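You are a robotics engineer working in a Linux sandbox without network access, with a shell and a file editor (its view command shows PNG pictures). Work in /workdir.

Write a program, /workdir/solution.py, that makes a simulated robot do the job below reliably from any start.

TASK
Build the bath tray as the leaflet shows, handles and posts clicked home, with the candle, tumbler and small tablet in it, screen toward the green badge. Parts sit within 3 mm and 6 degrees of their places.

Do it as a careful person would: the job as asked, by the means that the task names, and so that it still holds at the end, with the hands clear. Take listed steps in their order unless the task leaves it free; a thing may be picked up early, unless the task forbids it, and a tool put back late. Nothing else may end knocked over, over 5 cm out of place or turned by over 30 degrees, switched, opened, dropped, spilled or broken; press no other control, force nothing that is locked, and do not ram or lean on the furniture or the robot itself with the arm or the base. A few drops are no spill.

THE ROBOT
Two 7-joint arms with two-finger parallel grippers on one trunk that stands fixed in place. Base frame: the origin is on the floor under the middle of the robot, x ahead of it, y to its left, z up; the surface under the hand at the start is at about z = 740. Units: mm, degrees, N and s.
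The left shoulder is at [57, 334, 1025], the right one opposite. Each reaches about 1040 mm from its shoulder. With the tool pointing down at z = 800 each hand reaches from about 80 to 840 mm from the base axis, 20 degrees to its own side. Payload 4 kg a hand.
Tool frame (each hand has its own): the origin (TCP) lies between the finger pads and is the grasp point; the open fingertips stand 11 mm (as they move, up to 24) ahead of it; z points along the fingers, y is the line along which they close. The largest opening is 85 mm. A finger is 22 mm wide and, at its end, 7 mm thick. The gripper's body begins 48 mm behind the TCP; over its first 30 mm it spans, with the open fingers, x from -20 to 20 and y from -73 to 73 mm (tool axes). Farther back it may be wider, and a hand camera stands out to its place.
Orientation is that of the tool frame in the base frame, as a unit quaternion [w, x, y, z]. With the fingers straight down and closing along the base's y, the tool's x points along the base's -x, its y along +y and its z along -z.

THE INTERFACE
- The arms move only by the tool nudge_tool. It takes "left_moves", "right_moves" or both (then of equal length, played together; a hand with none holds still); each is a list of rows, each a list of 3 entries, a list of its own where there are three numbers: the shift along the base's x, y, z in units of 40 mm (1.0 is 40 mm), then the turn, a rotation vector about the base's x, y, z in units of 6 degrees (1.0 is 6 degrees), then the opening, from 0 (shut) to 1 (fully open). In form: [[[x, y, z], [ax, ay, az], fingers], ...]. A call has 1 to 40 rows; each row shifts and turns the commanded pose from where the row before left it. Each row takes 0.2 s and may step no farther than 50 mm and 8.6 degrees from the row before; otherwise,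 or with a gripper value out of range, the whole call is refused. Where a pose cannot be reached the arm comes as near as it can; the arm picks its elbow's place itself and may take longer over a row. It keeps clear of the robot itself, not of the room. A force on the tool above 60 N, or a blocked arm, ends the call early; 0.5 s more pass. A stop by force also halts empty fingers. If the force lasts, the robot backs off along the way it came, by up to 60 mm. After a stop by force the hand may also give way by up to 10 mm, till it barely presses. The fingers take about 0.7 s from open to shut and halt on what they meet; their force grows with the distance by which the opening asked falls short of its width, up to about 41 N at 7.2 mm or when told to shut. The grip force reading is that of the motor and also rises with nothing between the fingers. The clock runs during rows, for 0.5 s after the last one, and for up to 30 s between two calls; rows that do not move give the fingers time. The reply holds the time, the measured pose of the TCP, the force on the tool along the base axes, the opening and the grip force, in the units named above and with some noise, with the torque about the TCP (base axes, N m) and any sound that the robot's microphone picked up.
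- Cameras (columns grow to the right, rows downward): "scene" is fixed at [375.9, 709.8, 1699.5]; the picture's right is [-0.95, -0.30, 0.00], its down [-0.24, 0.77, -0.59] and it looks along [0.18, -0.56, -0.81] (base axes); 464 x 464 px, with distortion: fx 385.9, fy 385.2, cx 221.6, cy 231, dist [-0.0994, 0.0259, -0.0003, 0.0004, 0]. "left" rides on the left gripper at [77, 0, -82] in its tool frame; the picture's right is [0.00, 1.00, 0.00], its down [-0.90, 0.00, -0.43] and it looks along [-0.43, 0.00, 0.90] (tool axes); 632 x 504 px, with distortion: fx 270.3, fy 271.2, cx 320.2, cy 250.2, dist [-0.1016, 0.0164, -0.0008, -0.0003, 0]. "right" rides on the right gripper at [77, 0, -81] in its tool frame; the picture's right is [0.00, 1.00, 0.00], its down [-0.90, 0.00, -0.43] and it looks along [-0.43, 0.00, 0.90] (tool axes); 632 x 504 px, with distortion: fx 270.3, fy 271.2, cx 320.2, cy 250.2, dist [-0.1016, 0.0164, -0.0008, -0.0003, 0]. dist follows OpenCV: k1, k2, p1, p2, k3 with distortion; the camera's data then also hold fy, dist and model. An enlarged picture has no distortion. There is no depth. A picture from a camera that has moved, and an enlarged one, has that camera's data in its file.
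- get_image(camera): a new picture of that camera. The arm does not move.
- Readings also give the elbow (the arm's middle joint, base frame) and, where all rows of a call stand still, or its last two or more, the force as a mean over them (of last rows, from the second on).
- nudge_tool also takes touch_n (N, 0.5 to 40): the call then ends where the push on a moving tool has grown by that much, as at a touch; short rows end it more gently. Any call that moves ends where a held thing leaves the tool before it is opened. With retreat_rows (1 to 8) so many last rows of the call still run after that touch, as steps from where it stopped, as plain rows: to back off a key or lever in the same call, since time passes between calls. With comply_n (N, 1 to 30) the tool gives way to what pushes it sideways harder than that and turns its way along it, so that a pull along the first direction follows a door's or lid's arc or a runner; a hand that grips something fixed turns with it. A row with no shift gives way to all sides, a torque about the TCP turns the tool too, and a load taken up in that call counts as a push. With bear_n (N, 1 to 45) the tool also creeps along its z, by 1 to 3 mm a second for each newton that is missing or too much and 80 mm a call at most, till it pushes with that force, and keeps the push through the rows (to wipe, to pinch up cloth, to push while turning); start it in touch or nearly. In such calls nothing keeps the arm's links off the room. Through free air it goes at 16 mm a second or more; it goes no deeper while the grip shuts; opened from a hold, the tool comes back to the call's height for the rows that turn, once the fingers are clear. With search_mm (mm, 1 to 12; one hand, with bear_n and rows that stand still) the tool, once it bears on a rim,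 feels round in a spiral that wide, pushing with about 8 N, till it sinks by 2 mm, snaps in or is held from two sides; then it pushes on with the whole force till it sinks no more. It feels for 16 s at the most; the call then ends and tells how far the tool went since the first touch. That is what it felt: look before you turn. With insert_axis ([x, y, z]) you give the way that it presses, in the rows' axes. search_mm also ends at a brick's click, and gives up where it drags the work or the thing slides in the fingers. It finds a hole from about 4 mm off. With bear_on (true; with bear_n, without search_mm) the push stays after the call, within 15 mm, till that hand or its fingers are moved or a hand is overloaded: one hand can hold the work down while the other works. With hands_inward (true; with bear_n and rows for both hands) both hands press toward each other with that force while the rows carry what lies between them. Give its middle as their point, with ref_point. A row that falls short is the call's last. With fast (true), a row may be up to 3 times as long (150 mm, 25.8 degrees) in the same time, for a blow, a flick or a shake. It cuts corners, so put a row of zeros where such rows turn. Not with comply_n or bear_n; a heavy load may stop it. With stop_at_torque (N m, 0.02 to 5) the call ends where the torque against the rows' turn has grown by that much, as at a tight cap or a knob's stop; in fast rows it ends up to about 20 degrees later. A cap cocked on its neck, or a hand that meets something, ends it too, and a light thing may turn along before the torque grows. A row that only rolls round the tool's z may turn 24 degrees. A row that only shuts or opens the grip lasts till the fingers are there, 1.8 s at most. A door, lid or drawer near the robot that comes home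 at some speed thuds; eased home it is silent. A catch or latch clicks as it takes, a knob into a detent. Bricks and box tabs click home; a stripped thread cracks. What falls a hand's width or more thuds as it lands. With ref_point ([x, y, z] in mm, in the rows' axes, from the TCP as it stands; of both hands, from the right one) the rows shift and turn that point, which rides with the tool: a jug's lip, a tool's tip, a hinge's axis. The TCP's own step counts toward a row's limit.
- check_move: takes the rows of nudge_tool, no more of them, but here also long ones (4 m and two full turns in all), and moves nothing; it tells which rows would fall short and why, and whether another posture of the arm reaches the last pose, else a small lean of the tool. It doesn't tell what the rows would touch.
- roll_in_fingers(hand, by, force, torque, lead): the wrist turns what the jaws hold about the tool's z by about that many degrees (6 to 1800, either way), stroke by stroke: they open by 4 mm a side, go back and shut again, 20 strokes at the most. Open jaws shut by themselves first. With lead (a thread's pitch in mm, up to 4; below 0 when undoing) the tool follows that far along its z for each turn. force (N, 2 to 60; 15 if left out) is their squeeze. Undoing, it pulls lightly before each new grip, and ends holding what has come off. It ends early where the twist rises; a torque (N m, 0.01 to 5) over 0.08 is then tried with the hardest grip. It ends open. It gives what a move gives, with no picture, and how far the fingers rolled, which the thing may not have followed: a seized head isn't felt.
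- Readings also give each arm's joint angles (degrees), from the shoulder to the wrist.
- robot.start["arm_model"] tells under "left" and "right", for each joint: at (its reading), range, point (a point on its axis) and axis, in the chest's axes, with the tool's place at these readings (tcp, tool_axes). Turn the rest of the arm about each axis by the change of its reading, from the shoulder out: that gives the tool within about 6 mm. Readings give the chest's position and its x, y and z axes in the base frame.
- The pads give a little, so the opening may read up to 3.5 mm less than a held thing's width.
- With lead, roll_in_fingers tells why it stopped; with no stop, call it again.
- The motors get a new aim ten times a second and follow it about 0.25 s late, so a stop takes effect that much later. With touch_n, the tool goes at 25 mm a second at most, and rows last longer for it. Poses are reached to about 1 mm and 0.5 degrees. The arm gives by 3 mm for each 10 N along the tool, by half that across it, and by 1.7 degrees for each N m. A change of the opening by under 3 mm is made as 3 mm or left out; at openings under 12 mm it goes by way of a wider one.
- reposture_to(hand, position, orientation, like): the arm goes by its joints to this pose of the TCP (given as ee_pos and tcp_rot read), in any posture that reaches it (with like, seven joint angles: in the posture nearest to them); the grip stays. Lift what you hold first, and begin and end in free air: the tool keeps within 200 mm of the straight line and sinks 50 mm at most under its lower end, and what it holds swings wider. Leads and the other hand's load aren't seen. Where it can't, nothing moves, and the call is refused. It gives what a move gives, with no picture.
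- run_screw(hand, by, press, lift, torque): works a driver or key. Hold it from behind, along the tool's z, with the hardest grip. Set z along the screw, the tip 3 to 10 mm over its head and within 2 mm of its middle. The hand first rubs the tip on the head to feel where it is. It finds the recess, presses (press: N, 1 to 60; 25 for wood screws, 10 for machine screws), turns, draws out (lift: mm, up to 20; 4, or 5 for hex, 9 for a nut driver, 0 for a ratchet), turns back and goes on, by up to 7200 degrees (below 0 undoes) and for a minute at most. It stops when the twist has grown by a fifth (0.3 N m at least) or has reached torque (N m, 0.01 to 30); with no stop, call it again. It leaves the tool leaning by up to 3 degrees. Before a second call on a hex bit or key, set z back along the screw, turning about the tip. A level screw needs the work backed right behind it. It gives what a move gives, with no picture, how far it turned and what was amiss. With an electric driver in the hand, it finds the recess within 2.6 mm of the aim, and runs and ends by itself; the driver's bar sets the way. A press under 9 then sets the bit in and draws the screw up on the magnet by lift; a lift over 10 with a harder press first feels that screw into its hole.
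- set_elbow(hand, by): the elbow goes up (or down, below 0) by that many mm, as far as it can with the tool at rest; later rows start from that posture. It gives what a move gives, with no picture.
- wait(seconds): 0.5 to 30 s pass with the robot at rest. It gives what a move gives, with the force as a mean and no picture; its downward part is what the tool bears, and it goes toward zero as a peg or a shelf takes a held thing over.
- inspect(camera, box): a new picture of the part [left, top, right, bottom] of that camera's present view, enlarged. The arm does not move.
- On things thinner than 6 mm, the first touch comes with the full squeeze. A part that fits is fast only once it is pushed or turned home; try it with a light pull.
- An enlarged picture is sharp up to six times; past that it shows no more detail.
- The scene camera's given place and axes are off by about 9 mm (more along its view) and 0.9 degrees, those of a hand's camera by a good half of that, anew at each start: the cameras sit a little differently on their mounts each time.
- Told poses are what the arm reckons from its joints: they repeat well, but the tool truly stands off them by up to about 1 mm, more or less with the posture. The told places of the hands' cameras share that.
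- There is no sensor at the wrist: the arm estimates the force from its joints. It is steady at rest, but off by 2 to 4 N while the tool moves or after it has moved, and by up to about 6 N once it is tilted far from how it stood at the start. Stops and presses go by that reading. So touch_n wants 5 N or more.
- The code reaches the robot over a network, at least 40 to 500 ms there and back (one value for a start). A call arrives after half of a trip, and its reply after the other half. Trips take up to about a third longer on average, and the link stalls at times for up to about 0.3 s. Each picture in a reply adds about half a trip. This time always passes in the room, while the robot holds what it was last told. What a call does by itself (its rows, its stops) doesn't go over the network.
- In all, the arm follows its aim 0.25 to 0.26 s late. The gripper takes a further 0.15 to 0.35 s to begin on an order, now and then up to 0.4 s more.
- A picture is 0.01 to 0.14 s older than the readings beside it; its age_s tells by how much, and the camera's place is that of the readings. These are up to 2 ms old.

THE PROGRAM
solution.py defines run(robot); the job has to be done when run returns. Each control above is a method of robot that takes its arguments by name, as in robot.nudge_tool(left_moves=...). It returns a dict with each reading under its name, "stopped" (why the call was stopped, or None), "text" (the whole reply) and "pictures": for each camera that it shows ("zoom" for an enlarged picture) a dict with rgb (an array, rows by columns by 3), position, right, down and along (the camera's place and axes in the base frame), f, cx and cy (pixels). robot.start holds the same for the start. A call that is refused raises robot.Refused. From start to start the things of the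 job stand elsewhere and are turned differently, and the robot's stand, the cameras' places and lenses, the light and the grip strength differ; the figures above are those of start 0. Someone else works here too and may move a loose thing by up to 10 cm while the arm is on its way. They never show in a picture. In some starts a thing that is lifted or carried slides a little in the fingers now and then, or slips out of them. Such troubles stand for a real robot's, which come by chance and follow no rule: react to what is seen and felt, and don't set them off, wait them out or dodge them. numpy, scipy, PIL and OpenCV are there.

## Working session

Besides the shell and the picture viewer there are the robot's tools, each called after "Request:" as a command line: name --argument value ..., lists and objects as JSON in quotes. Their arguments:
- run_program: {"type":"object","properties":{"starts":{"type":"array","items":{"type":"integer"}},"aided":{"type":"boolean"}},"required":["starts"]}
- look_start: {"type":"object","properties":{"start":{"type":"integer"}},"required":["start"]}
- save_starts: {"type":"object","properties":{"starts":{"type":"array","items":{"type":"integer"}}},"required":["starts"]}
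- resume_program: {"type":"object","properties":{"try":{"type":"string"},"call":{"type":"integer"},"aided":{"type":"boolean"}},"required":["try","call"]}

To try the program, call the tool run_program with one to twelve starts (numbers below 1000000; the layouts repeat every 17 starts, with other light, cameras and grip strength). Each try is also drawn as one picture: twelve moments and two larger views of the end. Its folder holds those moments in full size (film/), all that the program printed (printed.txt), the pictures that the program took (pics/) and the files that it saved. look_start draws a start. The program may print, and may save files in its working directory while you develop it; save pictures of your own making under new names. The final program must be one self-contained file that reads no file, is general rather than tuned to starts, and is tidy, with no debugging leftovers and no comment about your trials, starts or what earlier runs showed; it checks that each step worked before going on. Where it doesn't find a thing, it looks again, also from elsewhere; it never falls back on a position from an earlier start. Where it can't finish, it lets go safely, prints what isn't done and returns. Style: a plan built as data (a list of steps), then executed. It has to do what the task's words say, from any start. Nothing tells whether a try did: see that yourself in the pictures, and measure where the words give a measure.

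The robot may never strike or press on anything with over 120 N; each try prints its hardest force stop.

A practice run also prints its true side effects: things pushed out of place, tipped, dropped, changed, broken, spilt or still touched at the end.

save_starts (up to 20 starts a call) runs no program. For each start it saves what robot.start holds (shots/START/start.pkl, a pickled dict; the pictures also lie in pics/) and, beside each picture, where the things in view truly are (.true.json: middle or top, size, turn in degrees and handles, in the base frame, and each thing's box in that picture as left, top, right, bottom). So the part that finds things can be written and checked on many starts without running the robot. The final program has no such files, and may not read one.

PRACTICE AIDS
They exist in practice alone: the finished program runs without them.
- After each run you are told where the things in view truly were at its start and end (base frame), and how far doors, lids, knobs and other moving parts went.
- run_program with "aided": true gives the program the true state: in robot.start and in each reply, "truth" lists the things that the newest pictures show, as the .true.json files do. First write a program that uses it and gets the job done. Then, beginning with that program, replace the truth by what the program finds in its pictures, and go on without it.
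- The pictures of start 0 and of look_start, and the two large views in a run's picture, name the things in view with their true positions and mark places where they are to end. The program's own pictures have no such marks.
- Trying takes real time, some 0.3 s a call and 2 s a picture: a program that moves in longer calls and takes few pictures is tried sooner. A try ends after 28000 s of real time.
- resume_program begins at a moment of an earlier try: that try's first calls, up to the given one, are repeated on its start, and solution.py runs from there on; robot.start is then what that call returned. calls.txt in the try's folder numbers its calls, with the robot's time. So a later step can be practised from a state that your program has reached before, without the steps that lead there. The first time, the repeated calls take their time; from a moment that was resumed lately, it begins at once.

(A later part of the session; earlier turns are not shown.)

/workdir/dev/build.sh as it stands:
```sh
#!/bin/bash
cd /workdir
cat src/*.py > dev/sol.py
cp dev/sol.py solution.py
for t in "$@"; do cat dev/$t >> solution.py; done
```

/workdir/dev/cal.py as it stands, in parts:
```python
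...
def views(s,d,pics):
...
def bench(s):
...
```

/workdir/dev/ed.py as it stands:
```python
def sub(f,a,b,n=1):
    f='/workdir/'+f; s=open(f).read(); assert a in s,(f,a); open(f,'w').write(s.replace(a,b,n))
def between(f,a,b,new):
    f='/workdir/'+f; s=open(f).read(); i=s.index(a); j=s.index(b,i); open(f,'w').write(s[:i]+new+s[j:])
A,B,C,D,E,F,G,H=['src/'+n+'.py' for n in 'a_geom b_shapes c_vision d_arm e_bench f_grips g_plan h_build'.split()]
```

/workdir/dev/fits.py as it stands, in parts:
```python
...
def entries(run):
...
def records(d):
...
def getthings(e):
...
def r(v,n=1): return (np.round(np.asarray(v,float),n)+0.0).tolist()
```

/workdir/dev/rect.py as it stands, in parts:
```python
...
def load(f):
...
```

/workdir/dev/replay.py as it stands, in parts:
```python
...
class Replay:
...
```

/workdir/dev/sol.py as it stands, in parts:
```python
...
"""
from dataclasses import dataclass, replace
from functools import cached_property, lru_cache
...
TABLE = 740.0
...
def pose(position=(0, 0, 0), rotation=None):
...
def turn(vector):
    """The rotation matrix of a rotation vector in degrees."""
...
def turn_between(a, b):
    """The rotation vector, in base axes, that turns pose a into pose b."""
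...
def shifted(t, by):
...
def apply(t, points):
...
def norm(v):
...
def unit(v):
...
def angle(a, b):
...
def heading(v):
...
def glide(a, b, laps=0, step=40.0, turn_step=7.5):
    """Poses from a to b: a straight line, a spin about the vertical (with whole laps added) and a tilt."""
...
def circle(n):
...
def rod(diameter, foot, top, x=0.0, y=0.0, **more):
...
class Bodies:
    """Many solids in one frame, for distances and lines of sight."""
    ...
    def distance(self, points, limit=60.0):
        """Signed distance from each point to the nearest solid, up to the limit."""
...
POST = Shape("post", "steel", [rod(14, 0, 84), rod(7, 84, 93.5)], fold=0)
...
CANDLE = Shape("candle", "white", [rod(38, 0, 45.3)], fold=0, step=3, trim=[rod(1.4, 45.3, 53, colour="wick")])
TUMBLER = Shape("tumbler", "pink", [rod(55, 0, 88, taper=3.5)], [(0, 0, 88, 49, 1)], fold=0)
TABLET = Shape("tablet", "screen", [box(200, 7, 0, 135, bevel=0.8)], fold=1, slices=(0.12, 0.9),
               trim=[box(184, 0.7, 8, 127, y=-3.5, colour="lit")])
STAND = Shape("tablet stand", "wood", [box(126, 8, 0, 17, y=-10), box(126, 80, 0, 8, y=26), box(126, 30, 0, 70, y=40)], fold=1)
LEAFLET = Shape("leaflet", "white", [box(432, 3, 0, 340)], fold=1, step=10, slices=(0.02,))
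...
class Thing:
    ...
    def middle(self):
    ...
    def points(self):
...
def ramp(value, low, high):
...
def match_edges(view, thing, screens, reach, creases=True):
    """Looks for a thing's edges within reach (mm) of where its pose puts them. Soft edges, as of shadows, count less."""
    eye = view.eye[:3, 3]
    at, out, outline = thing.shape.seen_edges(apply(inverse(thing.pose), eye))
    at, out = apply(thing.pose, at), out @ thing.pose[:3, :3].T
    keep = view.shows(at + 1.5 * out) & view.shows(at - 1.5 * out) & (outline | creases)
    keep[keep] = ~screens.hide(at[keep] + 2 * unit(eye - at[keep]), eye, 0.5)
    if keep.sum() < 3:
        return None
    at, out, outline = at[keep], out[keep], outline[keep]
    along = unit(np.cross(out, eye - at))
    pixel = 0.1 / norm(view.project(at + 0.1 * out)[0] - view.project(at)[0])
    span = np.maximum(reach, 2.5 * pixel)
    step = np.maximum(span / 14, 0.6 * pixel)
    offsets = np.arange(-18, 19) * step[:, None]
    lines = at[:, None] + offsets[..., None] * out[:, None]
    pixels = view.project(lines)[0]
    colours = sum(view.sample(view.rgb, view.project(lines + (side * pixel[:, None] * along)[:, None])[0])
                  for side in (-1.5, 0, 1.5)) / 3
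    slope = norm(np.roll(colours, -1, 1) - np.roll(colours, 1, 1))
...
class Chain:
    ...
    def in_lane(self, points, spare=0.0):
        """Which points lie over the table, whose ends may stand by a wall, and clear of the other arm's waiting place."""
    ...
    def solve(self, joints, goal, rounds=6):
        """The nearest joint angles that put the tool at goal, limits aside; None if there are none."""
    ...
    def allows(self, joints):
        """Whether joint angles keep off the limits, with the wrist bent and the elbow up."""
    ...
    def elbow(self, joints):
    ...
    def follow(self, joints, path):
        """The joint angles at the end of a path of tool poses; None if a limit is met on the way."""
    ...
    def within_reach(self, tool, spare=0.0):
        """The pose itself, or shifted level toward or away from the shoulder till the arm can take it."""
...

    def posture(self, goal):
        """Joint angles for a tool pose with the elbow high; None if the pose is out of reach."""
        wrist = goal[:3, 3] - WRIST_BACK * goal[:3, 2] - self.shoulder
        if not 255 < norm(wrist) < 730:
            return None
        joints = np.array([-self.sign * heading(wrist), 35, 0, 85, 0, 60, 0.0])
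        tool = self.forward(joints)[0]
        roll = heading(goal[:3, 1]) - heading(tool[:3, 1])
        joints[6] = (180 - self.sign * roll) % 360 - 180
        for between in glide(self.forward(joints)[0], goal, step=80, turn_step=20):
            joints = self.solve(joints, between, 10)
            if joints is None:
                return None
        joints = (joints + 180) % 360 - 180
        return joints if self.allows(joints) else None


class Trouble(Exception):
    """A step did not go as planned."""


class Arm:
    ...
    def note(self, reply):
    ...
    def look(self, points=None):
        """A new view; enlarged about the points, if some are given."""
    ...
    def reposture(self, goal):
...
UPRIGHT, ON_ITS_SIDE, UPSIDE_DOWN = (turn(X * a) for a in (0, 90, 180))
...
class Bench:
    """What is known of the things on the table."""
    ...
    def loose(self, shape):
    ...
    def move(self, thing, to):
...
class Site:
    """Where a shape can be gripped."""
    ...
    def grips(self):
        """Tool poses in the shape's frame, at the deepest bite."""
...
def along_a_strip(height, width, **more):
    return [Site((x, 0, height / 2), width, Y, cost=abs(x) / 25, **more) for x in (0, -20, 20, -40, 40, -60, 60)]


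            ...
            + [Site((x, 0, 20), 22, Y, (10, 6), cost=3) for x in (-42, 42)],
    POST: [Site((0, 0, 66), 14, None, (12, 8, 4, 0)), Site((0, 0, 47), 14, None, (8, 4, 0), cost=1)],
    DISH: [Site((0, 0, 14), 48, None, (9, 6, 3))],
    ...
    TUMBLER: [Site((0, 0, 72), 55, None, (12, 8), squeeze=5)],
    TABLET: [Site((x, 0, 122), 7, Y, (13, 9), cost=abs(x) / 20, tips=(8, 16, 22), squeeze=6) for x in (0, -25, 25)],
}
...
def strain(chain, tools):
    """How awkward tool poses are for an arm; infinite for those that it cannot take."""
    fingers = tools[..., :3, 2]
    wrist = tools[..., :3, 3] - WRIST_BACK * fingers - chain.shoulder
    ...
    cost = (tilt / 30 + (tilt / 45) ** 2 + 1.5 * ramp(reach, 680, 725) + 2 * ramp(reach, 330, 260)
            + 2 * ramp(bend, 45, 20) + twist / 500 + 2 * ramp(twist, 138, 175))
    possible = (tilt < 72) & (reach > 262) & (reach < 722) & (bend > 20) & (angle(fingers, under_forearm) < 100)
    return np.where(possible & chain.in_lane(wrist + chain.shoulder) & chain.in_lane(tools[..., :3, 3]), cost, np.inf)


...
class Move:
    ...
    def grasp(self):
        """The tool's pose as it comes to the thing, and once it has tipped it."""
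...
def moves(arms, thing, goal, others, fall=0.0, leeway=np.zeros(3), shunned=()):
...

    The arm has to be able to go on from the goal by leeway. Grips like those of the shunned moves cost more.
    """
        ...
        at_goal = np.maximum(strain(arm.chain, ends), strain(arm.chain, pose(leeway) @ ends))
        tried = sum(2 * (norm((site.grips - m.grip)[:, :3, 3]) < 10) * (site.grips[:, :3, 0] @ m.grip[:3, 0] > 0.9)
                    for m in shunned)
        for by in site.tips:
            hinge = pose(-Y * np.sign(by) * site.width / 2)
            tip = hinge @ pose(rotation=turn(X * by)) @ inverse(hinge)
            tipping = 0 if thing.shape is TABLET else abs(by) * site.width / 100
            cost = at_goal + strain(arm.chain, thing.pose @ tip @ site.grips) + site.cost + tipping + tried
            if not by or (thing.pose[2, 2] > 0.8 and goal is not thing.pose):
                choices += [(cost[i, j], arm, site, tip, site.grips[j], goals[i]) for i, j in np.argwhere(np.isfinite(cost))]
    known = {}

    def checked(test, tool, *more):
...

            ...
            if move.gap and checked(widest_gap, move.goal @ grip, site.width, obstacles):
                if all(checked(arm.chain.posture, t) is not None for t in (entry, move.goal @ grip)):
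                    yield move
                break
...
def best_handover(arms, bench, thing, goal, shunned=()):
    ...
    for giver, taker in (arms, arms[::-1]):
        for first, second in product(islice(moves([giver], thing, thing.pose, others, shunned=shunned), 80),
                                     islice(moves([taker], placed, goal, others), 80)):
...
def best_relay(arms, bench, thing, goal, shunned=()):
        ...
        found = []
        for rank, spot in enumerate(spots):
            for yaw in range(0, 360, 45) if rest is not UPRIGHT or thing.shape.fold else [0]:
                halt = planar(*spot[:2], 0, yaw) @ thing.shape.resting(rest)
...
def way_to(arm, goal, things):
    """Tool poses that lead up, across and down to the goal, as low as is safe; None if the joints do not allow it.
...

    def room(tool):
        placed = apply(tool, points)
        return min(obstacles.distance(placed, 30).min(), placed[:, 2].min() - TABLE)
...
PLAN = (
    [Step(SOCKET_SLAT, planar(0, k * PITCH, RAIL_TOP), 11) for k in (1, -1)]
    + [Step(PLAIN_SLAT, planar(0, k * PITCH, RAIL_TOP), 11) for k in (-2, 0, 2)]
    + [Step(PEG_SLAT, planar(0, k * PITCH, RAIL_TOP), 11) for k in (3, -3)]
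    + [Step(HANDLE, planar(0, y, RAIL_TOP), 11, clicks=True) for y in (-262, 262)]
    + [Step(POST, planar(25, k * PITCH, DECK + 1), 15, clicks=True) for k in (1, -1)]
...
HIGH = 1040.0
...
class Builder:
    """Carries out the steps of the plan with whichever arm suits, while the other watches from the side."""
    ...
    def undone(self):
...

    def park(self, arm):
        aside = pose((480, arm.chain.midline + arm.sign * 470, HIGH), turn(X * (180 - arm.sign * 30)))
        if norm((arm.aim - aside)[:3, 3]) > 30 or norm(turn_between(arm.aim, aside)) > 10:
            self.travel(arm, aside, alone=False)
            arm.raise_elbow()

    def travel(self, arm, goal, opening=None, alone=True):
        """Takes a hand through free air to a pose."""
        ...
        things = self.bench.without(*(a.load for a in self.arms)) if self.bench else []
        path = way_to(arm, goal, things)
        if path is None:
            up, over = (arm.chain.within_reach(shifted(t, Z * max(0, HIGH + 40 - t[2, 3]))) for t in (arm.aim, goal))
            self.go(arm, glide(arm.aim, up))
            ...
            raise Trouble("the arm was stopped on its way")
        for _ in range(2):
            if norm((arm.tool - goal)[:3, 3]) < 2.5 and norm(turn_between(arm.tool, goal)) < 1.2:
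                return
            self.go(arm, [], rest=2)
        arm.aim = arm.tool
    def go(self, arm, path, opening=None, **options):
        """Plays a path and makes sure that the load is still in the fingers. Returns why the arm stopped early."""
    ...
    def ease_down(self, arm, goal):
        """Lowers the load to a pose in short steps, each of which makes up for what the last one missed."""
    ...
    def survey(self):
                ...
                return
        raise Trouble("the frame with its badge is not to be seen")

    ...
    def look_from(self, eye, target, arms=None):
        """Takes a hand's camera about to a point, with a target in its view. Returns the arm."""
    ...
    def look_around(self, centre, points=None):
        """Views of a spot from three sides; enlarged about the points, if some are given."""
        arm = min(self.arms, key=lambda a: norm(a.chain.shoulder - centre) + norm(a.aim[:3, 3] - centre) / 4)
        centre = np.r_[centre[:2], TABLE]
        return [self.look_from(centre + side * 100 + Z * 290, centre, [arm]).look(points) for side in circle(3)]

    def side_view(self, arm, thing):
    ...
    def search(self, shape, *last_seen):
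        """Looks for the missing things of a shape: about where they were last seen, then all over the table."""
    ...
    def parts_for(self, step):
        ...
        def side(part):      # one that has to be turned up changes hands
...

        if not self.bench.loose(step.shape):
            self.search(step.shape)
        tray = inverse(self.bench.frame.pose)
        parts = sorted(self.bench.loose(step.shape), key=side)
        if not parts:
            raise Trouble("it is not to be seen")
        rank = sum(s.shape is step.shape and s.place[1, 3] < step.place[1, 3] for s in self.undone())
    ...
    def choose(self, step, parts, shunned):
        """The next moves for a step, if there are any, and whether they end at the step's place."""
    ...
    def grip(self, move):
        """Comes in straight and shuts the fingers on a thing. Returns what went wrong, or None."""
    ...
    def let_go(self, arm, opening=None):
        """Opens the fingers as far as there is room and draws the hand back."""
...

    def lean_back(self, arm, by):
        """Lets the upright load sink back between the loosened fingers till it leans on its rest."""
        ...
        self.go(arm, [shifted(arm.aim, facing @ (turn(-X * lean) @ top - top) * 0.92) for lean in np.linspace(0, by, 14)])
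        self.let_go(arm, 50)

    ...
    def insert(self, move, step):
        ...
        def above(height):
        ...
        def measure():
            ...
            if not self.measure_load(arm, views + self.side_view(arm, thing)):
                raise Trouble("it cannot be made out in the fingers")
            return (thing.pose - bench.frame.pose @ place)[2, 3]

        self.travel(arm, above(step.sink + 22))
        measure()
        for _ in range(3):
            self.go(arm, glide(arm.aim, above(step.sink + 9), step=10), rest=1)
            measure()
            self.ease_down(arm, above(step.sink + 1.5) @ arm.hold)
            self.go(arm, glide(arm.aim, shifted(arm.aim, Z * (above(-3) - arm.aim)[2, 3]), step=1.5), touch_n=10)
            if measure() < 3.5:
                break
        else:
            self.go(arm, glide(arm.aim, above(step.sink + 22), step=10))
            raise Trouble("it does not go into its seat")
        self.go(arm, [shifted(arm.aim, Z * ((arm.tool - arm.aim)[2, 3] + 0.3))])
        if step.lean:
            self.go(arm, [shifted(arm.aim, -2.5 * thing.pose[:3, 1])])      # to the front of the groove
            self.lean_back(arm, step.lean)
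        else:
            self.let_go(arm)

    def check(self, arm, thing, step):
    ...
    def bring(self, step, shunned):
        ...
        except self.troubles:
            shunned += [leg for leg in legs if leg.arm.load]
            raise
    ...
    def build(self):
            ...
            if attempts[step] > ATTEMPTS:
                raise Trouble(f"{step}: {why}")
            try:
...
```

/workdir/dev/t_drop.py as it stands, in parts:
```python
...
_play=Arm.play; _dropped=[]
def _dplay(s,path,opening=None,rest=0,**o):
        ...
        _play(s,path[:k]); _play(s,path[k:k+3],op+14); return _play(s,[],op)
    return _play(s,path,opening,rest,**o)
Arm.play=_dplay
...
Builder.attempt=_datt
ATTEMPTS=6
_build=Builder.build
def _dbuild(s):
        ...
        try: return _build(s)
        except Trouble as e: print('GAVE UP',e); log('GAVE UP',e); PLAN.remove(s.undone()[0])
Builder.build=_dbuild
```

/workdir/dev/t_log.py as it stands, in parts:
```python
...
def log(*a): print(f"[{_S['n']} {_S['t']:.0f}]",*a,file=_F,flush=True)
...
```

```bash
cd /workdir/dev; cat >> replay.py <<'E'
def state(run,n):
    """Builder as at call n (bench from the last fit before it)."""
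    R=Replay(run); U=Builder(R)
    for k,(name,kw,rep) in enumerate(records(R.d)):
        if k>n: break
        if 'left_ee_pos' in rep:
            for a in U.arms: a.note(rep); a.aim=a.tool; a.opening=a.width
    es=entries(run); e=[e for e in es if e['n']<=n][-1]; me,th=getthings(e)
    if me is not None: me.pose=e['result']
    if me is not None and me not in th: th.append(me)
    B=U.bench=Bench(th[0]); B.things=th
    first=getthings([x for x in es if x['who']!='stock'][0])[1]
    B.outline=cv2.convexHull(np.vstack([B.outline[:,0]]+[t.middle[:2] for t in first+th if t.shape not in(LEAFLET,STAND)]).astype(np.float32))
    for a in U.arms: a.chain.midline=first[0].middle[1]
    return U,me
E
cat > t39.py <<'E'
from replay import *
def why(c,j):
    if j is None: return 'unsolved'
    return [f'j{k+1}={j[k]:.0f}' for k in range(7) if not c.low[k]<j[k]<c.high[k]]+['j6']*int(j[5]<=12)+['elbowlow']*int(c.elbow(j)[2]<=c.shoulder[2]+60)+['lane']*int(not c.in_lane(c.elbow(j),50))
def diag(arm,goal):
    c=arm.chain; print(' now',r(arm.joints,0),r(arm.aim[:3,3],0),why(c,arm.joints),'goal',r(goal[:3,3],0),r(goal[:3,2],2),None if c.posture(goal) is None else r(c.posture(goal),0))
    for laps in(0,-1,1):
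        j=arm.joints; p=[c.within_reach(t) for t in glide(arm.aim,goal,laps)]
        for k,t in enumerate(p):
            j=c.solve(j,t)
            if not c.allows(j): break
        print('  laps',laps,k,len(p),why(c,j))
for run,n,k in (('021_start256',980,15),('021_start260',53,0),('021_start260',645,14)):
    U,me=state(run,n); legs,final=U.choose(PLAN[k],[me],[]); m=legs[0]
    print(run,n,m.arm.side,len(legs),final); diag(m.arm,m.arm.chain.within_reach(m.grasp()[0]@pose(-Z*50)))
U,me=state('021_start260',487); a=U.arms[0]; print(r(a.chain.low,0),r(a.chain.high,0),a.chain.shoulder)
diag(a,pose((480,a.chain.midline+470,HIGH),turn(X*150)))
E
python3 t39.py; grep -E "^\[(20[6-9]|210) " ../runs/021_start260/log.txt | cut -c1-330
```

```text
021_start256 980 left 1 True
 now [-4.0, 38.0, -33.0, 51.0, 20.0, 95.0, 54.0] [607.0, 240.0, 1080.0] [] goal [683.0, 308.0, 804.0] [-0.13, -0.69, -0.71] [-21.0, 74.0, -16.0, 41.0, -25.0, 87.0, -55.0]
  laps 0 8 21 ['j6=116']
  laps -1 19 29 ['j7=178']
  laps 1 33 69 ['j7=-169']
021_start260 53 left 2 True
 now [-31.0, 28.0, -19.0, 65.0, 9.0, 89.0, 88.0] [531.0, 501.0, 1082.0] [] goal [594.0, 520.0, 813.0] [-0.35, -0.48, -0.81] None
  laps 0 14 17 ['j6=114']
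  laps -1 13 33 ['j7=176']
  laps 1 38 65 ['j7=-169']
021_start260 645 right 2 True
 now [-11.0, 20.0, 9.0, 91.0, -32.0, 82.0, 28.0] [479.0, -310.0, 1040.0] [] goal [347.0, 313.0, 801.0] [0.7, 0.0, -0.72] [93.0, 67.0, 24.0, 58.0, 27.0, 55.0, -100.0]
  laps 0 17 18 []
  laps -1 15 51 ['j7=-174']
  laps 1 29 47 ['j6=114']
[-170.0, -121.0, -170.0, 14.0, -170.0, -113.0, -169.0] [170.0, 121.0, 170.0, 143.0, 170.0, 113.0, 169.0] [  60.4  335.5 1024.8]
 now [33.0, 19.0, 26.0, 78.0, -8.0, 84.0, 67.0] [494.0, 210.0, 1081.0] [] goal [480.0, 631.0, 1040.0] [0.0, -0.5, -0.87] [-50.0, 47.0, -7.0, 44.0, -17.0, 110.0, 41.0]
  laps 0 9 11 ['j6=114']
  laps -1 13 39 ['j7=175']
  laps 1 40 59 ['j7=-174']
[206 451]   . l nud 5  [581.4, 355.8, 840.0] F [1.0, -0.0, -2.0] w 59.2  
[206 451] CHECK 
[208 451]   fit anchor frame 1 sup 0.92 n 878 weak 0.89 d [-1.4, 1.6, -2.0] r [-0.0, 0.0, -0.0] at [533.7, 161.8, 757.4] ERR [-2.3, 1.8, -1.6] tilt 0
[208 451]   fit check peg slat 2 sup 0.90 n 340 weak 0.86 d [-0.0, 0.0, -0.1] r [-0.1, 0.1, -0.0] at [541.9, 358.1, 779.5] ERR [-1.1, 1.1, 0.5] tilt 0
[208 451] ATTEMPT peg slat (right)
[208 451] PICK left peg slat at [518.0, 537.0, 752.0] site (40, 0, 7.0) tilt 29 tip 0 gap 2.5 cost 4.7 to [520.0, 11.0, 904.0]
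[209 455]   . l nud 7  [568.4, 355.6, 912.9] F [1.0, -2.0, -2.0] w 59.2  left hand out of reach, approached as far as the arm can: row 3 (row 3: joint 6 at its end (1 is at the shoulder); short by 32.0 mm and 0.0 degrees)
[210 459]   . l rep 0  [499.2, 600.3, 1080.3] F [3.0, -1.0, -2.0] w 59.2  
```

```bash
cd /workdir/runs; for s in 256 257 260 268; do echo == $s; grep -E "PICK [a-z]* post|HAND_OVER|SET_DOWN|EXAMINED post|ATTEMPT grooved" 021_start$s/log.txt | awk '/PICK/{on=1} /grooved/{on=0} on' | sed 's/\.0\([],]\)/\1/g; s/, /,/g' | cut -c1-120 | grep -v SET_DOWN; done; grep -E "^\[(42[0-4]|448|486) " 021_start260/log.txt | grep fit | cut -c1-170
```

```text
== 256
[512 872] PICK left post at [691,74,794] site (0,0,66) tilt 0 tip 0 gap 10 cost 0.4 to [557,6,783]
[534 912] EXAMINED post kept [670,-36,749] tilt 89 flip [1,1,1]
[534 912] PICK left post at [687,15,794] site (0,0,66) tilt 0 tip 0 gap 10 cost 1.2 to [557,5,784]
[567 949] PICK right post at [670,-36,749] site (0,0,66) tilt 6 tip 0 gap 10 cost 0.6 to [693,-82,747]
[589 1001] EXAMINED post kept [654,-39,749] tilt 90 flip [1,1,1]
[589 1001] PICK right post at [654,-39,749] site (0,0,66) tilt 6 tip 0 gap 10 cost 0.6 to [693,-82,747]
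[603 1037] PICK right post at [660,-49,747] site (0,0,66) tilt 0 tip 0 gap 4 cost 0.3 to [693,-82,747]
[615 1058] PICK right post at [660,-49,747] site (0,0,66) tilt 0 tip 0 gap 4 cost 0.3 to [693,-82,747]
[627 1077] PICK right post at [660,-49,747] site (0,0,66) tilt 0 tip 0 gap 4 cost 0.3 to [693,-82,747]
[639 1097] PICK right post at [660,-49,747] site (0,0,66) tilt 0 tip 0 gap 4 cost 0.3 to [693,-82,747]
== 257
[366 719] PICK left post at [712,98,794] site (0,0,66) tilt 0 tip 0 gap 10 cost 0.8 to [590,93,783]
[390 767] EXAMINED post kept [773,100,759] tilt 106 flip [1,1,1]
[390 767] PICK right post at [715,39,794] site (0,0,66) tilt 15 tip 0 gap 10 cost 1.2 to [591,94,783]
[425 822] PICK left post at [773,100,759] site (0,0,47) tilt 15 tip 0 gap 10 cost 4.2 to [421,-25,751]
[449 896] EXAMINED post kept [691,48,774] tilt 94 flip [1,1,1]
[449 896] PICK left post at [691,48,774] site (0,0,66) tilt 11 tip 0 gap 10 cost 1.6 to [487,41,748]
[464 935] PICK right post at [454,8,747] site (0,0,66) tilt 0 tip 0 gap 10 cost 1.0 to [487,41,747]
[487 999] EXAMINED post DROPPED [431,69,744] tilt 90 flip [1,1,1]
[500 1033] EXAMINED post kept [402,42,748] tilt 90 flip [1,1,1]
[500 1033] PICK left post at [402,42,748] site (0,0,66) tilt 6 tip 0 gap 10 cost 1.4 to [391,5,747]
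[521 1094] EXAMINED post kept [406,40,749] tilt 90 flip [1,1,1]
[521 1094] PICK left post at [406,40,749] site (0,0,66) tilt 31 tip 0 gap 4 cost 5.6 to [591,-38,784]
== 260
[373 757] PICK left post at [699,278,794] site (0,0,66) tilt 0 tip 0 gap 10 cost 0.0 to [563,225,783]
[395 800] EXAMINED post kept [640,181,749] tilt 88 flip [1,1,1]
[395 800] PICK left post at [702,218,794] site (0,0,66) tilt 0 tip 0 gap 10 cost 0.0 to [563,226,783]
[448 909] EXAMINED post DROPPED [563,226,828] tilt 1 flip [1,1,1]
[474 975] EXAMINED post DROPPED [563,226,828] tilt 1 flip [1,1,1]
[486 1007] EXAMINED post DROPPED [563,227,827] tilt 1 flip [1,1,1]
[487 1010] PICK left post at [640,181,749] site (0,0,66) tilt 29 tip 0 gap 2.5 cost 5.5 to [563,224,783]
[502 1038] PICK left post at [641,182,749] site (0,0,66) tilt 29 tip 0 gap 2.5 cost 5.5 to [563,224,783]
[515 1061] PICK left post at [642,181,749] site (0,0,66) tilt 29 tip 0 gap 4 cost 5.5 to [563,224,783]
[537 1110] EXAMINED post kept [650,243,750] tilt 90 flip [1,1,1]
[569 1198] PICK left post at [650,243,750] site (0,0,47) tilt 31 tip 0 gap 2.5 cost 6.6 to [557,93,783]
== 268
[360 680] PICK right post at [707,44,794] site (0,0,66) tilt 15 tip 0 gap 10 cost 1.3 to [587,52,784]
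[386 736] EXAMINED post kept [659,88,771] tilt 60 flip [1,1,1]
[386 736] PICK right post at [706,-16,794] site (0,0,66) tilt 15 tip 0 gap 10 cost 1.3 to [586,52,783]
[424 843]   fit check post 3 sup 0.37 n 297 weak 0.29 d [-0.2, 0.1, -1.6] r [-0.2, 0.6, 0.0] at [562.6, 226.0, 827.9]
[448 909]   fit examine post 3 sup 0.46 n 297 weak 0.26 d [-0.4, -0.0, -0.2] r [-0.1, 0.2, 0.0] at [562.2, 225.9, 827.6]
[486 1007]   fit examine post 3 sup 0.44 n 298 weak 0.24 d [-0.4, -1.5, 0.7] r [-0.2, 0.6, 0.0] at [562.7, 225.6, 828.0]
```

```bash
cd /workdir/dev; python3 - <<'E'
from ed import *
sub(D,'''    def posture(self, goal):''','''    def aloft(self, tool, level, righted=False):
        """The pose raised to a level and kept within reach; if righted, with the fingers straight down."""
        fingers = tool[:3, 2]
        rotation = turn(unit(np.cross(Z, fingers)) * angle(fingers, -Z) * righted) @ tool[:3, :3]
        return self.within_reach(pose(np.r_[tool[:2, 3], max(tool[2, 3], level)], rotation))

    def posture(self, goal):''')
between(F,'    def room(tool):\n        placed = apply(tool, points)','    return None\n\n\n','''    def room(tool, bodies=obstacles):
        at = apply(tool, points)
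        return min(bodies.distance(at, 30).min(), at[:, 2].min() - TABLE)

    start, chain = arm.aim, arm.chain
    least = min(room(start) - 1, room(goal) - 1, 10)
    if norm((goal - start)[:3, 3]) < 50 and norm(turn_between(start, goal)) < 25:
        path = glide(start, goal, step=20)
        if all(room(t) > least for t in path) and chain.follow(arm.joints, path) is not None:
            return path
    feared = Bodies(placed + [(pose(t.middle * (1, 1, 0)), [rod(240, TABLE, t.points[:, 2].max() - 14)])
                              for t in things if t.shape in (TUMBLER, POST, CANDLE) and not t.fitted])
    for righted, laps, level in product((False, True), (0, -1, 1), np.arange(min(start[2, 3], goal[2, 3]), 1130, 20)):
        up, over = (chain.aloft(t, level, righted) for t in (start, goal))
        rise, across, sink = glide(start, up), [chain.within_reach(t) for t in glide(up, over, laps, step=34)], glide(over, goal)
        if all(room(t, feared) > 24 for t in [up] + across) and not (righted and min(map(room, rise + sink)) < least):
            if chain.follow(arm.joints, rise + across + sink) is not None:
                return rise + across + sink
''')
sub(F,'''            + 2 * ramp(bend, 45, 20) + twist / 500 + 2 * ramp(twist, 138, 175))
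    possible = (tilt < 72) & (reach > 262) & (reach < 722) & (bend > 20) & (angle(fingers, under_forearm) < 100)''',
'''            + 2 * ramp(bend, 45, 20) + ramp(bend, 100, 110) + twist / 500 + 2 * ramp(twist, 138, 175))
    possible = (tilt < 72) & (reach > 262) & (reach < 722) & (bend > 20) & (bend < 110) & (angle(fingers, under_forearm) < 100)''')
sub(F,'''                if all(checked(arm.chain.posture, t) is not None for t in (entry, move.goal @ grip)):
''','''                stations = entry @ pose(-Z * 50), entry, shifted(move.goal, Z * 35) @ grip, move.goal @ grip
                if all(checked(arm.chain.posture, arm.chain.within_reach(t)) is not None for t in stations):
''')
sub(F,'''        tried = sum(2 * (norm((site.grips - m.grip)[:, :3, 3]) < 10) * (site.grips[:, :3, 0] @ m.grip[:3, 0] > 0.9)
                    for m in shunned)
''','''        failures = sum((norm((site.grips - m.grip)[:, :3, 3]) < 10) * (site.grips[:, :3, 0] @ m.grip[:3, 0] > 0.9)
                       for m in shunned)
''')
sub(F,"site.cost + tipping + tried\n","site.cost + tipping\n            cost += 2 * np.maximum(failures - 1, 0)\n")
sub(F,"Grips like those of the shunned moves cost more.","Grips that recur among the shunned moves cost more.")
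sub(F,'''    return [Site((x, 0, height / 2), width, Y, cost=abs(x) / 25, **more) for x in (0, -20, 20, -40, 40, -60, 60)]
''','''    return ([Site((x, 0, height / 2), width, Y, cost=abs(x) / 25, **more) for x in (0, -20, 20, -40, 40, -60, 60)]
            + [Site((x, 0, height / 2), height, Z, (10, 7, 4), cost=2) for x in (-55, 55)])
''')
sub(F,'''Site((0, 0, 47), 14, None, (8, 4, 0), cost=1)],''','''*(Site((0, 0, z), 14, None, (8, 4, 0), cost=1) for z in (47, 20))],''')
between(H,'    def park(self, arm):','        if norm((arm.aim - aside)','''    def park(self, arm):
        for tilt in (30, 24, 18):
            aside = pose((480, arm.chain.midline + arm.sign * 470, HIGH), turn(X * (180 - arm.sign * tilt)))
            joints = arm.chain.posture(aside)
            if joints is not None and joints[5] < 100:
                break
''')
between(H,'            up, over = (arm.chain.within_reach(shifted(t, Z * max(0, HIGH + 40','            path = way_to(arm, goal, things)\n        if path is None:\n            raise','''            up, over = (arm.chain.aloft(t, HIGH + 40, arm.chain.posture(arm.chain.aloft(t, HIGH + 40)) is None)
                        for t in (arm.aim, goal))
            self.go(arm, glide(arm.aim, up))
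            arm.reposture(over)
''')
sub(H,"shunned += [leg for leg in legs if leg.arm.load]","shunned += legs + [leg for leg in legs if leg.arm.load]")
sub(F,'''        for rank, spot in enumerate(spots):
            for yaw in range(0, 360, 45) if rest''','''        for rank, spot in enumerate(spot for spot in spots if rest is UPRIGHT or norm(spot - thing.middle) > 50):
            for yaw in range(0, 360, 45) if rest''')
E
./build.sh t_log.py; cat > t39.py <<'E'
from replay import *
import time
def plan(U,me,k):
    t0=time.time(); legs,final=U.choose(PLAN[k],[me],[])
    s=[f"{m.arm.side[0]} {m.site.point} tilt {angle(m.grasp()[1][:3,2],-Z):.0f}>{angle((m.goal@m.grip)[:3,2],-Z):.0f} c{m.cost:.1f}" for m in legs]
    if legs:
        m=legs[0]; p=way_to(m.arm,m.arm.chain.within_reach(m.grasp()[0]@pose(-Z*50)),U.bench.things); s.append(p and len(p))
    return final,s,f'{time.time()-t0:.0f}s'
if __name__=='__main__':
  for run,n,k in ((256,980,15),(260,53,0),(260,645,14),(256,589,10),(268,386,10),(257,390,10),(257,449,10),(257,521,10),(260,395,10),(257,582,11)):
    U,me=state(f'021_start{run}',n); print(run,n,me.shape.name,*plan(U,me,k),flush=True)
  a=U.arms[0]
  for mid in(-60,0,60,110,160): print(mid,[(lambda j:None if j is None else round(j[5]))(a.chain.posture(pose((480,mid+470,HIGH),turn(X*(180-t))))) for t in(30,24,18)])
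E
python3 t39.py
```

```text
256 980 candle True ['l (0, 0, 32) tilt 45>45 c5.3', 27] 1s
260 53 socket slat True ['l (-20, 0, 7.0) tilt 29>64 c6.7', 'r (25, 0, 21) tilt 150>30 c4.7', 11] 6s
260 645 votive dish True ['r (0, 0, 14) tilt 44>68 c5.2', 'l (0, 0, 14) tilt 179>0 c0.7', 23] 5s
256 589 post True ['r (0, 0, 20) tilt 16>30 c2.8', 'l (0, 0, 66) tilt 75>15 c1.3', 28] 4s
268 386 post True ['l (0, 0, 20) tilt 7>30 c1.7', 'r (0, 0, 66) tilt 60>0 c0.2', 15] 10s
257 390 post True ['l (0, 0, 20) tilt 20>52 c4.7', 'r (0, 0, 66) tilt 106>0 c0.0', 10] 4s
257 449 post False ['l (0, 0, 66) tilt 11>15 c1.6', 11] 14s
257 521 post True ['l (0, 0, 66) tilt 31>60 c5.6', 11] 0s
260 395 post False ['l (0, 0, 66) tilt 6>0 c0.6', 7] 6s
257 582 grooved ledge True ['r (55, 0, 10.0) tilt 0>45 c2.6', 'l (0, 0, 10.0) tilt 90>0 c0.2', 30] 10s
-60 [87, 84, 82]
0 [92, 88, 85]
60 [97, 93, 89]
110 [103, 98, 94]
160 [110, 104, 99]
```

```bash
cd /workdir/dev; python3 - <<'E'
from ed import *
sub(F,"others, shunned=shunned), 80),","others, shunned=shunned), 140),")
sub(A,"from dataclasses import","from contextlib import suppress\nfrom dataclasses import")
sub(H,'''        """Views of a spot from three sides; enlarged about the points, if some are given."""''','''        """Views of a spot from up to three sides; enlarged about the points, if some are given."""''')
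sub(H,'''        centre = np.r_[centre[:2], TABLE]
        return [self.look_from(centre + side * 100 + Z * 290, centre, [arm]).look(points) for side in circle(3)]
''','''        centre, views = np.r_[centre[:2], TABLE], []
        for side in circle(3):
            with suppress(*self.troubles):
                views.append(self.look_from(centre + side * 100 + Z * 290, centre, [arm]).look(points))
        return views
''')
sub(H,'''        if not self.bench.loose(step.shape):
            self.search(step.shape)
''','''        for _ in range(2):
            if not self.bench.loose(step.shape):
                self.search(step.shape)
''')
sub(H,'''raise Trouble("it is not to be seen")''','''raise DeadEnd(f"{step}: it is nowhere to be seen")''')
sub(H,'''raise Trouble(f"{step}: {why}")''','''raise DeadEnd(f"{step}: {why}")''')
sub(H,'''raise Trouble("the frame with its badge''','''raise DeadEnd("the frame with its badge''')
sub(D,'''    """A step did not go as planned."""
''','''    """A step did not go as planned, but may be tried again."""


class DeadEnd(Exception):
    """The job cannot be finished."""
''')
E
./build.sh t_log.py; for n in 59 363 724; do grep -B7 -m1 -E "^\[$n .*TROUBLE" ../runs/021_start256/log.txt | tail -5 | sed 's/\.0\([],]\)/\1/g; s/, /,/g' | cut -c1-200; done; grep -B3 -m1 -E "^\[507 .*TROUBLE" ../runs/021_start257/log.txt | cut -c1-200;  grep -E "^\[2(4[2-9]|[5-7][0-9]|8[01]) " ../runs/021_start256/log.txt | grep -E "PICK|fit [cm]|touch" | sed 's/\.0\([],]\)/\1/g; s/, /,/g' | cut -c1-175
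```

```text
[57 172]   . l nud 8 {'touch_n': 10} [669,464.9,765.8] F [1,-1,-0] w 64.4  
[58 174]   . l nud 5  [668.9,464.9,765.7] F [0,-0,-0] w 43.9  
[59 175]   . l nud 3  [669.2,464.8,790.3] F [1,-0,0] w 33.1 stopped in row 3 (left hand): the held thing left the tool; the commanded pose is now the measured one 
[59 175] LOSE go [('socket slat',671,465,781.0)]
[59 175] TROUBLE pick it slipped out of the fingers
[361 592]   . l nud 8 {'touch_n': 10} [356.1,72.3,767.1] F [-1,0,-1] w 53.1  
[362 594]   . l nud 5  [356.1,72,767.4] F [-1,0,-1] w 33.1  
[363 595]   . l nud 3  [356.1,71.6,792] F [-1,1,-2] w 22.3 stopped in row 3 (left hand): the held thing left the tool; the commanded pose is now the measured one 
[363 595] LOSE go [('handle',382,113,775.0)]
[363 595] TROUBLE pick it slipped out of the fingers
[722 1261]   . r nud 8 {'touch_n': 10} [759.9,-323,765.8] F [1,-0,0] w 40.0  
[723 1264]   . r nud 5  [760.2,-323.2,766.2] F [1,0,-0] w 20.0  
[724 1265]   . r nud 3  [760.2,-323.3,790.3] F [2,0,-1] w 11.5 stopped in row 3 (right hand): the held thing left the tool; the commanded pose is now the measured one 
[724 1265] LOSE go [('back bar',760,-323,772.0)]
[724 1265] TROUBLE pick it slipped out of the fingers
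[506 1058]   . l nud 5  [394.8, 25.5, 772.3] F [1.0, -1.0, 3.0] w 12.0  
[507 1059]   . l nud 3  [394.7, 26.1, 790.0] F [-0.0, -1.0, -2.0] w 4.8 stopped in row 3 (left hand): the held thing left the tool; the commanded pose is now the measured one 
[507 1059] LOSE go [('post', 405.0, 41.0, 765.0)]
[507 1059] TROUBLE pick it slipped out of the fingers
[242 459] PICK left peg slat at [514,276,753] site (0,0,7.0) tilt 7 tip 0 gap 10 cost 0.6 to [534,137,768]
[244 464]   fit confirm peg slat 1 sup 0.92 n 176 weak 0.82 d [0.3,-0.1,-0.2] r [0,-0,0.2] at [514,275.6,752.7] ERR [1,-0.4,1.7] tilt 0
[246 468]   . l nud 8 {'touch_n': 10} [514.1,275.2,764.7] F [-1,-1,1] w 64.4  
[253 476]   fit measure_load peg slat 2 sup 0.99 n 303 weak 0.96 d [-0.7,-0.6,-1.1] r [-0.4,0.4,-0.2] at [530.4,135.3,810.6] ERR [0.4,-0.7,0.6] tilt 1
[256 478]   fit measure_load peg slat 2 sup 0.96 n 303 weak 0.89 d [-0.2,-0.1,-0.1] r [-0.4,-0.2,-0] at [533.7,135.9,799.7] ERR [-0.3,-1.1,-0.3] tilt 0
[260 483]   . l nud 11 {'touch_n': 10} [534.1,137,801.1] F [0,-1,0] w 43.9 stopped in row 8 (left hand): the force on the tool changed by as much as was asked; the commanded p
[262 483]   fit measure_load peg slat 2 sup 0.93 n 302 weak 0.91 d [-0.1,-0.1,0.1] r [-0,0,0.1] at [533.2,136.4,788.2] ERR [0.2,-0.6,0.2] tilt 0
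[265 484]   fit measure_load peg slat 2 sup 0.96 n 303 weak 0.92 d [-0.1,0,-0.3] r [-0.3,-0.2,-0] at [533.7,135.3,799.6] ERR [-0.3,-0.7,-0.4] tilt 0
[268 489]   . l nud 12 {'touch_n': 10} [534.1,136.8,800.8] F [-1,0,-0] w 43.9 stopped in row 9 (left hand): the force on the tool changed by as much as was asked; the commande
[270 489]   fit measure_load peg slat 2 sup 0.92 n 302 weak 0.89 d [-0.1,0,0.4] r [0,-0.1,0.1] at [533,136.3,788.1] ERR [-0,-0.7,0.1] tilt 1
[273 491]   fit measure_load peg slat 2 sup 0.95 n 300 weak 0.91 d [0,-0,-0.4] r [-0.2,0,-0.1] at [533.4,136.1,799.6] ERR [-0.6,-0.9,-0.4] tilt 1
[278 497]   . l nud 11 {'touch_n': 10} [534.7,136.9,798.8] F [-2,-0,-1] w 43.9 stopped in row 10 (left hand): the force on the tool changed by as much as was asked; the comman
[280 497]   fit measure_load peg slat 2 sup 0.98 n 284 weak 0.95 d [-0.3,0.1,-1.6] r [0.3,1.6,0.2] at [533.3,136.5,784] ERR [0.3,-0.5,0] tilt 2
```

```bash
cd /workdir/dev; cat > t40.py <<'E'
import glob,re,sys,collections
c=collections.Counter(); out=[]
for f in sorted(sum((glob.glob(f'/workdir/runs/{p}*/log.txt') for p in sys.argv[1:]),[])):
    on=False
    for l in open(f):
        if ' ATTEMPT ' in l: step=l.split('ATTEMPT')[1].strip()
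        if '] INSERT' in l: on=True; k=0; n=l.split()[0]
        elif on and "'touch_n'" in l: k+=1
        elif on and re.search('] (CHECK|TROUBLE)',l):
            on=False; c[k]+=1
            if k>1: out.append(f"{f[-11:-8]}{n} {step} {k}{'!'*('TROUBLE' in l)}")
print(c,out)
E
python3 t40.py 018 019 020 021; cat > t36.py <<'E'
from fits import *
for e in entries('021_start256'):
    if 200<e['n']<330 and e['who']!='stock':
        me,th=getthings(e); print(e['n'],e['who'][:4],me.shape.name,r(th[0].pose[:3,3]),r(heading(th[0].pose[:3,0]),2),'me',r(e['result'][:3,3]),r(heading(e['result'][:3,0]),2),e['truth'] and (e['truth']['centre'],e['truth']['yaw']))
E
python3 t36.py | sed 's/\.0\([],]\)/\1/g; s/, /,/g' | head -22
```

```text
Counter({1: 370, 0: 42, 2: 9, 3: 3}) ['222[154 plain slat (left) 2', '225[131 plain slat (left) 2', '226[352 post (right) 2', '229[83 plain slat (right) 2', '231[521 tablet (middle) 3!', '233[365 grooved ledge (middle) 2', '234[220 handle (right) 2', '248[183 peg slat (right) 2', '248[312 post (left) 2', '256[193 plain slat (left) 2', '256[248 peg slat (left) 3!', '256[293 peg slat (left) 3']
207 meas plain slat [530.8,-61.7,740.9] -0.66 me [532.4,70.6,777.1] -0.5 ([532,71,783],90.0)
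210 meas plain slat [531,-61.9,740.8] -0.63 me [532.7,68.7,789] -0.46 ([533,70,795],90.0)
216 meas plain slat [530.9,-61.8,740.7] -0.67 me [532.2,70.3,768.6] -0.73 ([532,71,775],89.0)
221 chec plain slat [531.1,-61.7,741] -0.66 me [532.2,70.2,768.9] -0.69 ([532,71,775],89.0)
223 conf peg slat [531.1,-61.7,741] -0.66 me [508,321.3,739.9] 21.3 ([507,322,751],111.0)
242 exam peg slat [531.5,-61.4,740.4] -0.66 me [513.7,275.9,741.7] 19.08 ([513,276,751],109.0)
244 conf peg slat [531.5,-61.4,740.4] -0.66 me [514,275.8,741.5] 19.26 ([513,276,751],109.0)
253 meas peg slat [530.9,-62.1,740.6] -0.75 me [530.4,135.2,799.4] -0.72 ([530,136,810],89.0)
256 meas peg slat [530.7,-62.2,740.3] -0.78 me [533.7,135.8,788.5] -0.78 ([534,137,800],89.0)
262 meas peg slat [530.8,-62.1,740.4] -0.72 me [533.2,136.4,777] -0.73 ([533,137,788],89.0)
265 meas peg slat [530.9,-62.3,740.4] -0.76 me [533.7,135.2,788.4] -0.76 ([534,136,800],89.0)
270 meas peg slat [530.7,-62.1,740.6] -0.76 me [532.9,136.4,776.8] -0.71 ([533,137,788],89.0)
273 meas peg slat [530.6,-62.2,740.4] -0.79 me [533.4,136,788.4] -0.73 ([534,137,800],89.0)
280 meas peg slat [530.9,-62,740.6] -0.7 me [532.9,136.5,772.8] -0.63 ([533,137,784],89.0)
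283 meas peg slat [530.9,-62,740.6] -0.7 me [514.1,276.5,771.8] 19.34 ([513,277,783],109.0)
289 conf peg slat [530.9,-62,740.6] -0.7 me [514.4,276.2,740.1] 19.3 ([514,277,751],109.0)
296 meas peg slat [530.6,-62.1,740.4] -0.65 me [532.8,136,799.3] -0.53 ([533,137,811],89.0)
299 meas peg slat [530.3,-62.1,740.2] -0.71 me [532.4,136,787.9] -0.63 ([533,137,799],89.0)
304 meas peg slat [530.4,-62.4,740.2] -0.68 me [532.6,136.4,776.8] -0.65 ([533,137,788],89.0)
307 meas peg slat [530.4,-62.3,740.1] -0.7 me [532.6,136.5,788.1] -0.71 ([533,137,800],89.0)
315 meas peg slat [530.4,-62.2,740.5] -0.7 me [532.7,136.3,777.2] -0.64 ([533,137,788],89.0)
318 meas peg slat [530.2,-62.2,740.4] -0.72 me [532.4,136.7,788.4] -0.69 ([533,137,800],89.0)
```

```bash
cd /workdir/dev; python3 - <<'E'
from ed import *
sub(F,'''            tipping = 0 if thing.shape is TABLET else abs(by) * site.width / 100
''','')
sub(F,"site.cost + tipping\n            cost += 2 *","site.cost\n            cost += abs(by) * site.width / 100 + 2 *")
sub(F,"tips=(8, 16, 22)","tips=(10, 16, 22)")
between(H,'    def lean_back(self','        self.let_go(arm, 50)','''    def lean_back(self, arm, lean):
        """Lets the load sink back between the loosened fingers till it leans that far, on its rest."""
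        thing, arm.load = arm.load, None
        top, axes = 2 * thing.shape.middle, thing.pose[:3, :3]
        self.go(arm, [], 22, rest=2)
        self.go(arm, [shifted(arm.aim, axes @ (turn(-X * by) @ top - top) * 0.92)
                      for by in np.linspace(0, lean + 90 - angle(axes[:, 1], Z), 14)])
''')
between(H,'''                raise Trouble("it cannot be made out in the fingers")
            return (thing.pose''','''        else:
            self.go(arm, glide(arm.aim, above(step.sink + 22), step=10))''','''                raise Trouble("it cannot be made out in the fingers")

        def lower():
            self.go(arm, glide(arm.aim, shifted(arm.aim, Z * (above(-3) - arm.aim)[2, 3]), step=1.5), touch_n=10)

        def seated():
            return (arm.tool - above(0))[2, 3] < 3.5

        self.travel(arm, above(step.sink + 22))
        measure()
        for retry in range(3):
            self.go(arm, glide(arm.aim, above(step.sink + 9), step=10), rest=1)
            measure()
            self.ease_down(arm, above(step.sink + 1.5) @ arm.hold)
            lower()
            if retry and not seated():      # feel round for the seat under a light push
                self.go(arm, [shifted(arm.aim, side * (1.5 + retry / 2) - Z * 2.5) for side in [0, *circle(12), X, 0]])
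                lower()
            measure()
            if seated():
                break
''')
sub(H,"            return (arm.tool - above(0))[2, 3] < 3.5","            return (thing.pose - bench.frame.pose @ place)[2, 3] < 3.5")
E
cat > t_bias.py <<'E'


# ---- dev bias
_ed=Builder.ease_down
def _bed(s,arm,goal):
    k=len(s.undone()); return _ed(s,arm,shifted(goal,2.0*circle(18)[(k*5)%18]))
Builder.ease_down=_bed
E
python3 - <<'E'
from ed import *
sub('dev/t_drop.py',"except Trouble as e: print","except DeadEnd as e: print")
sub('dev/t_drop.py',"ATTEMPTS=6\n","")
sub('dev/t_drop.py',"    return _play(s,path,opening,rest,**o)","""    if s.load and s.load.shape is TABLET and len(path)==3 and _S['step'] not in _dropped:
        _dropped.append(_S['step']); op=s.opening; log('DEVDROP tablet'); _play(s,path[:2]); _play(s,path[2:]*3,op+14); return _play(s,[],op)
    return _play(s,path,opening,rest,**o)""")
E
./build.sh; cat all13.sh; (time bash all13.sh) 2>&1 | cut -c1-200 | tail -40
```

```text
export OMP_NUM_THREADS=1 OPENBLAS_NUM_THREADS=1
(python3 t13.py 0 1 2 3 4 5 6 7 > o1.txt 2>&1 & python3 t13.py 8 9 10 11 12 13 14 15 16 > o2.txt 2>&1; wait); cat o1.txt o2.txt
0 10s sla:rg6.5 han:l15x42>>p8 han:r22x-42>>p0 tab:r2t16
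1 16s han:l23x42>>p8 han:lx42>>p15 bar:PUSHr15[-74.   9.]r tab:r5t10
2 16s han:l15x42>>p0 han:r30x-42>>p0 tab:r7t22
3 25s han:rx42>>p8 han:rx-42>>p0 tab:r7t16
4 9s han:l22x-42>>p8 han:r22x-42>>p8 led:r7t7 tab:r2t16
5 12s sla:r30x25 han:l22x42>>p0 han:r15x42>>p0 tab:l18t22
6 11s sla:r15x25 han:r15x-42>>p15 han:r15x-42>>p0 tab:r7t16
7 4s han:l23x42>>p8 tab:r1t16
8 20s han:l22x-42>>p0 han:l15x42>>p38 bar:r7g2.5 tab:r7t22
9 20s han:l15x42>>p0 han:r15x-42>>p0 pos:rg6.5 led:r17t7x-40>r8 tab:r4t10
10 4s han:l22x42>>p0 han:NONE led:rx20g2.5 tab:r1t16
11 13s han:l30x42>>p8 han:lx42>>p23 tab:r5t10
12 7s han:r8x42>>p0 tab:r8t16
13 10s han:l22x42>>p0 han:r30x-42>>p0 bar:r7t7 tab:r1t16
14 11s han:l22x42g6.5>>p8 han:r22x-42>>p8 tab:r5t10

real	1m45.084s
user	2m57.175s
sys	0m0.857s
```

```bash
cd /workdir/dev; python3 -c "
import pickle
b=pickle.load(open('bench_10.pkl','rb')); print([x[0] for x in b].count('handle'))"; ./build.sh t_log.py t_drop.py t_bias.py
```

```text
1
```

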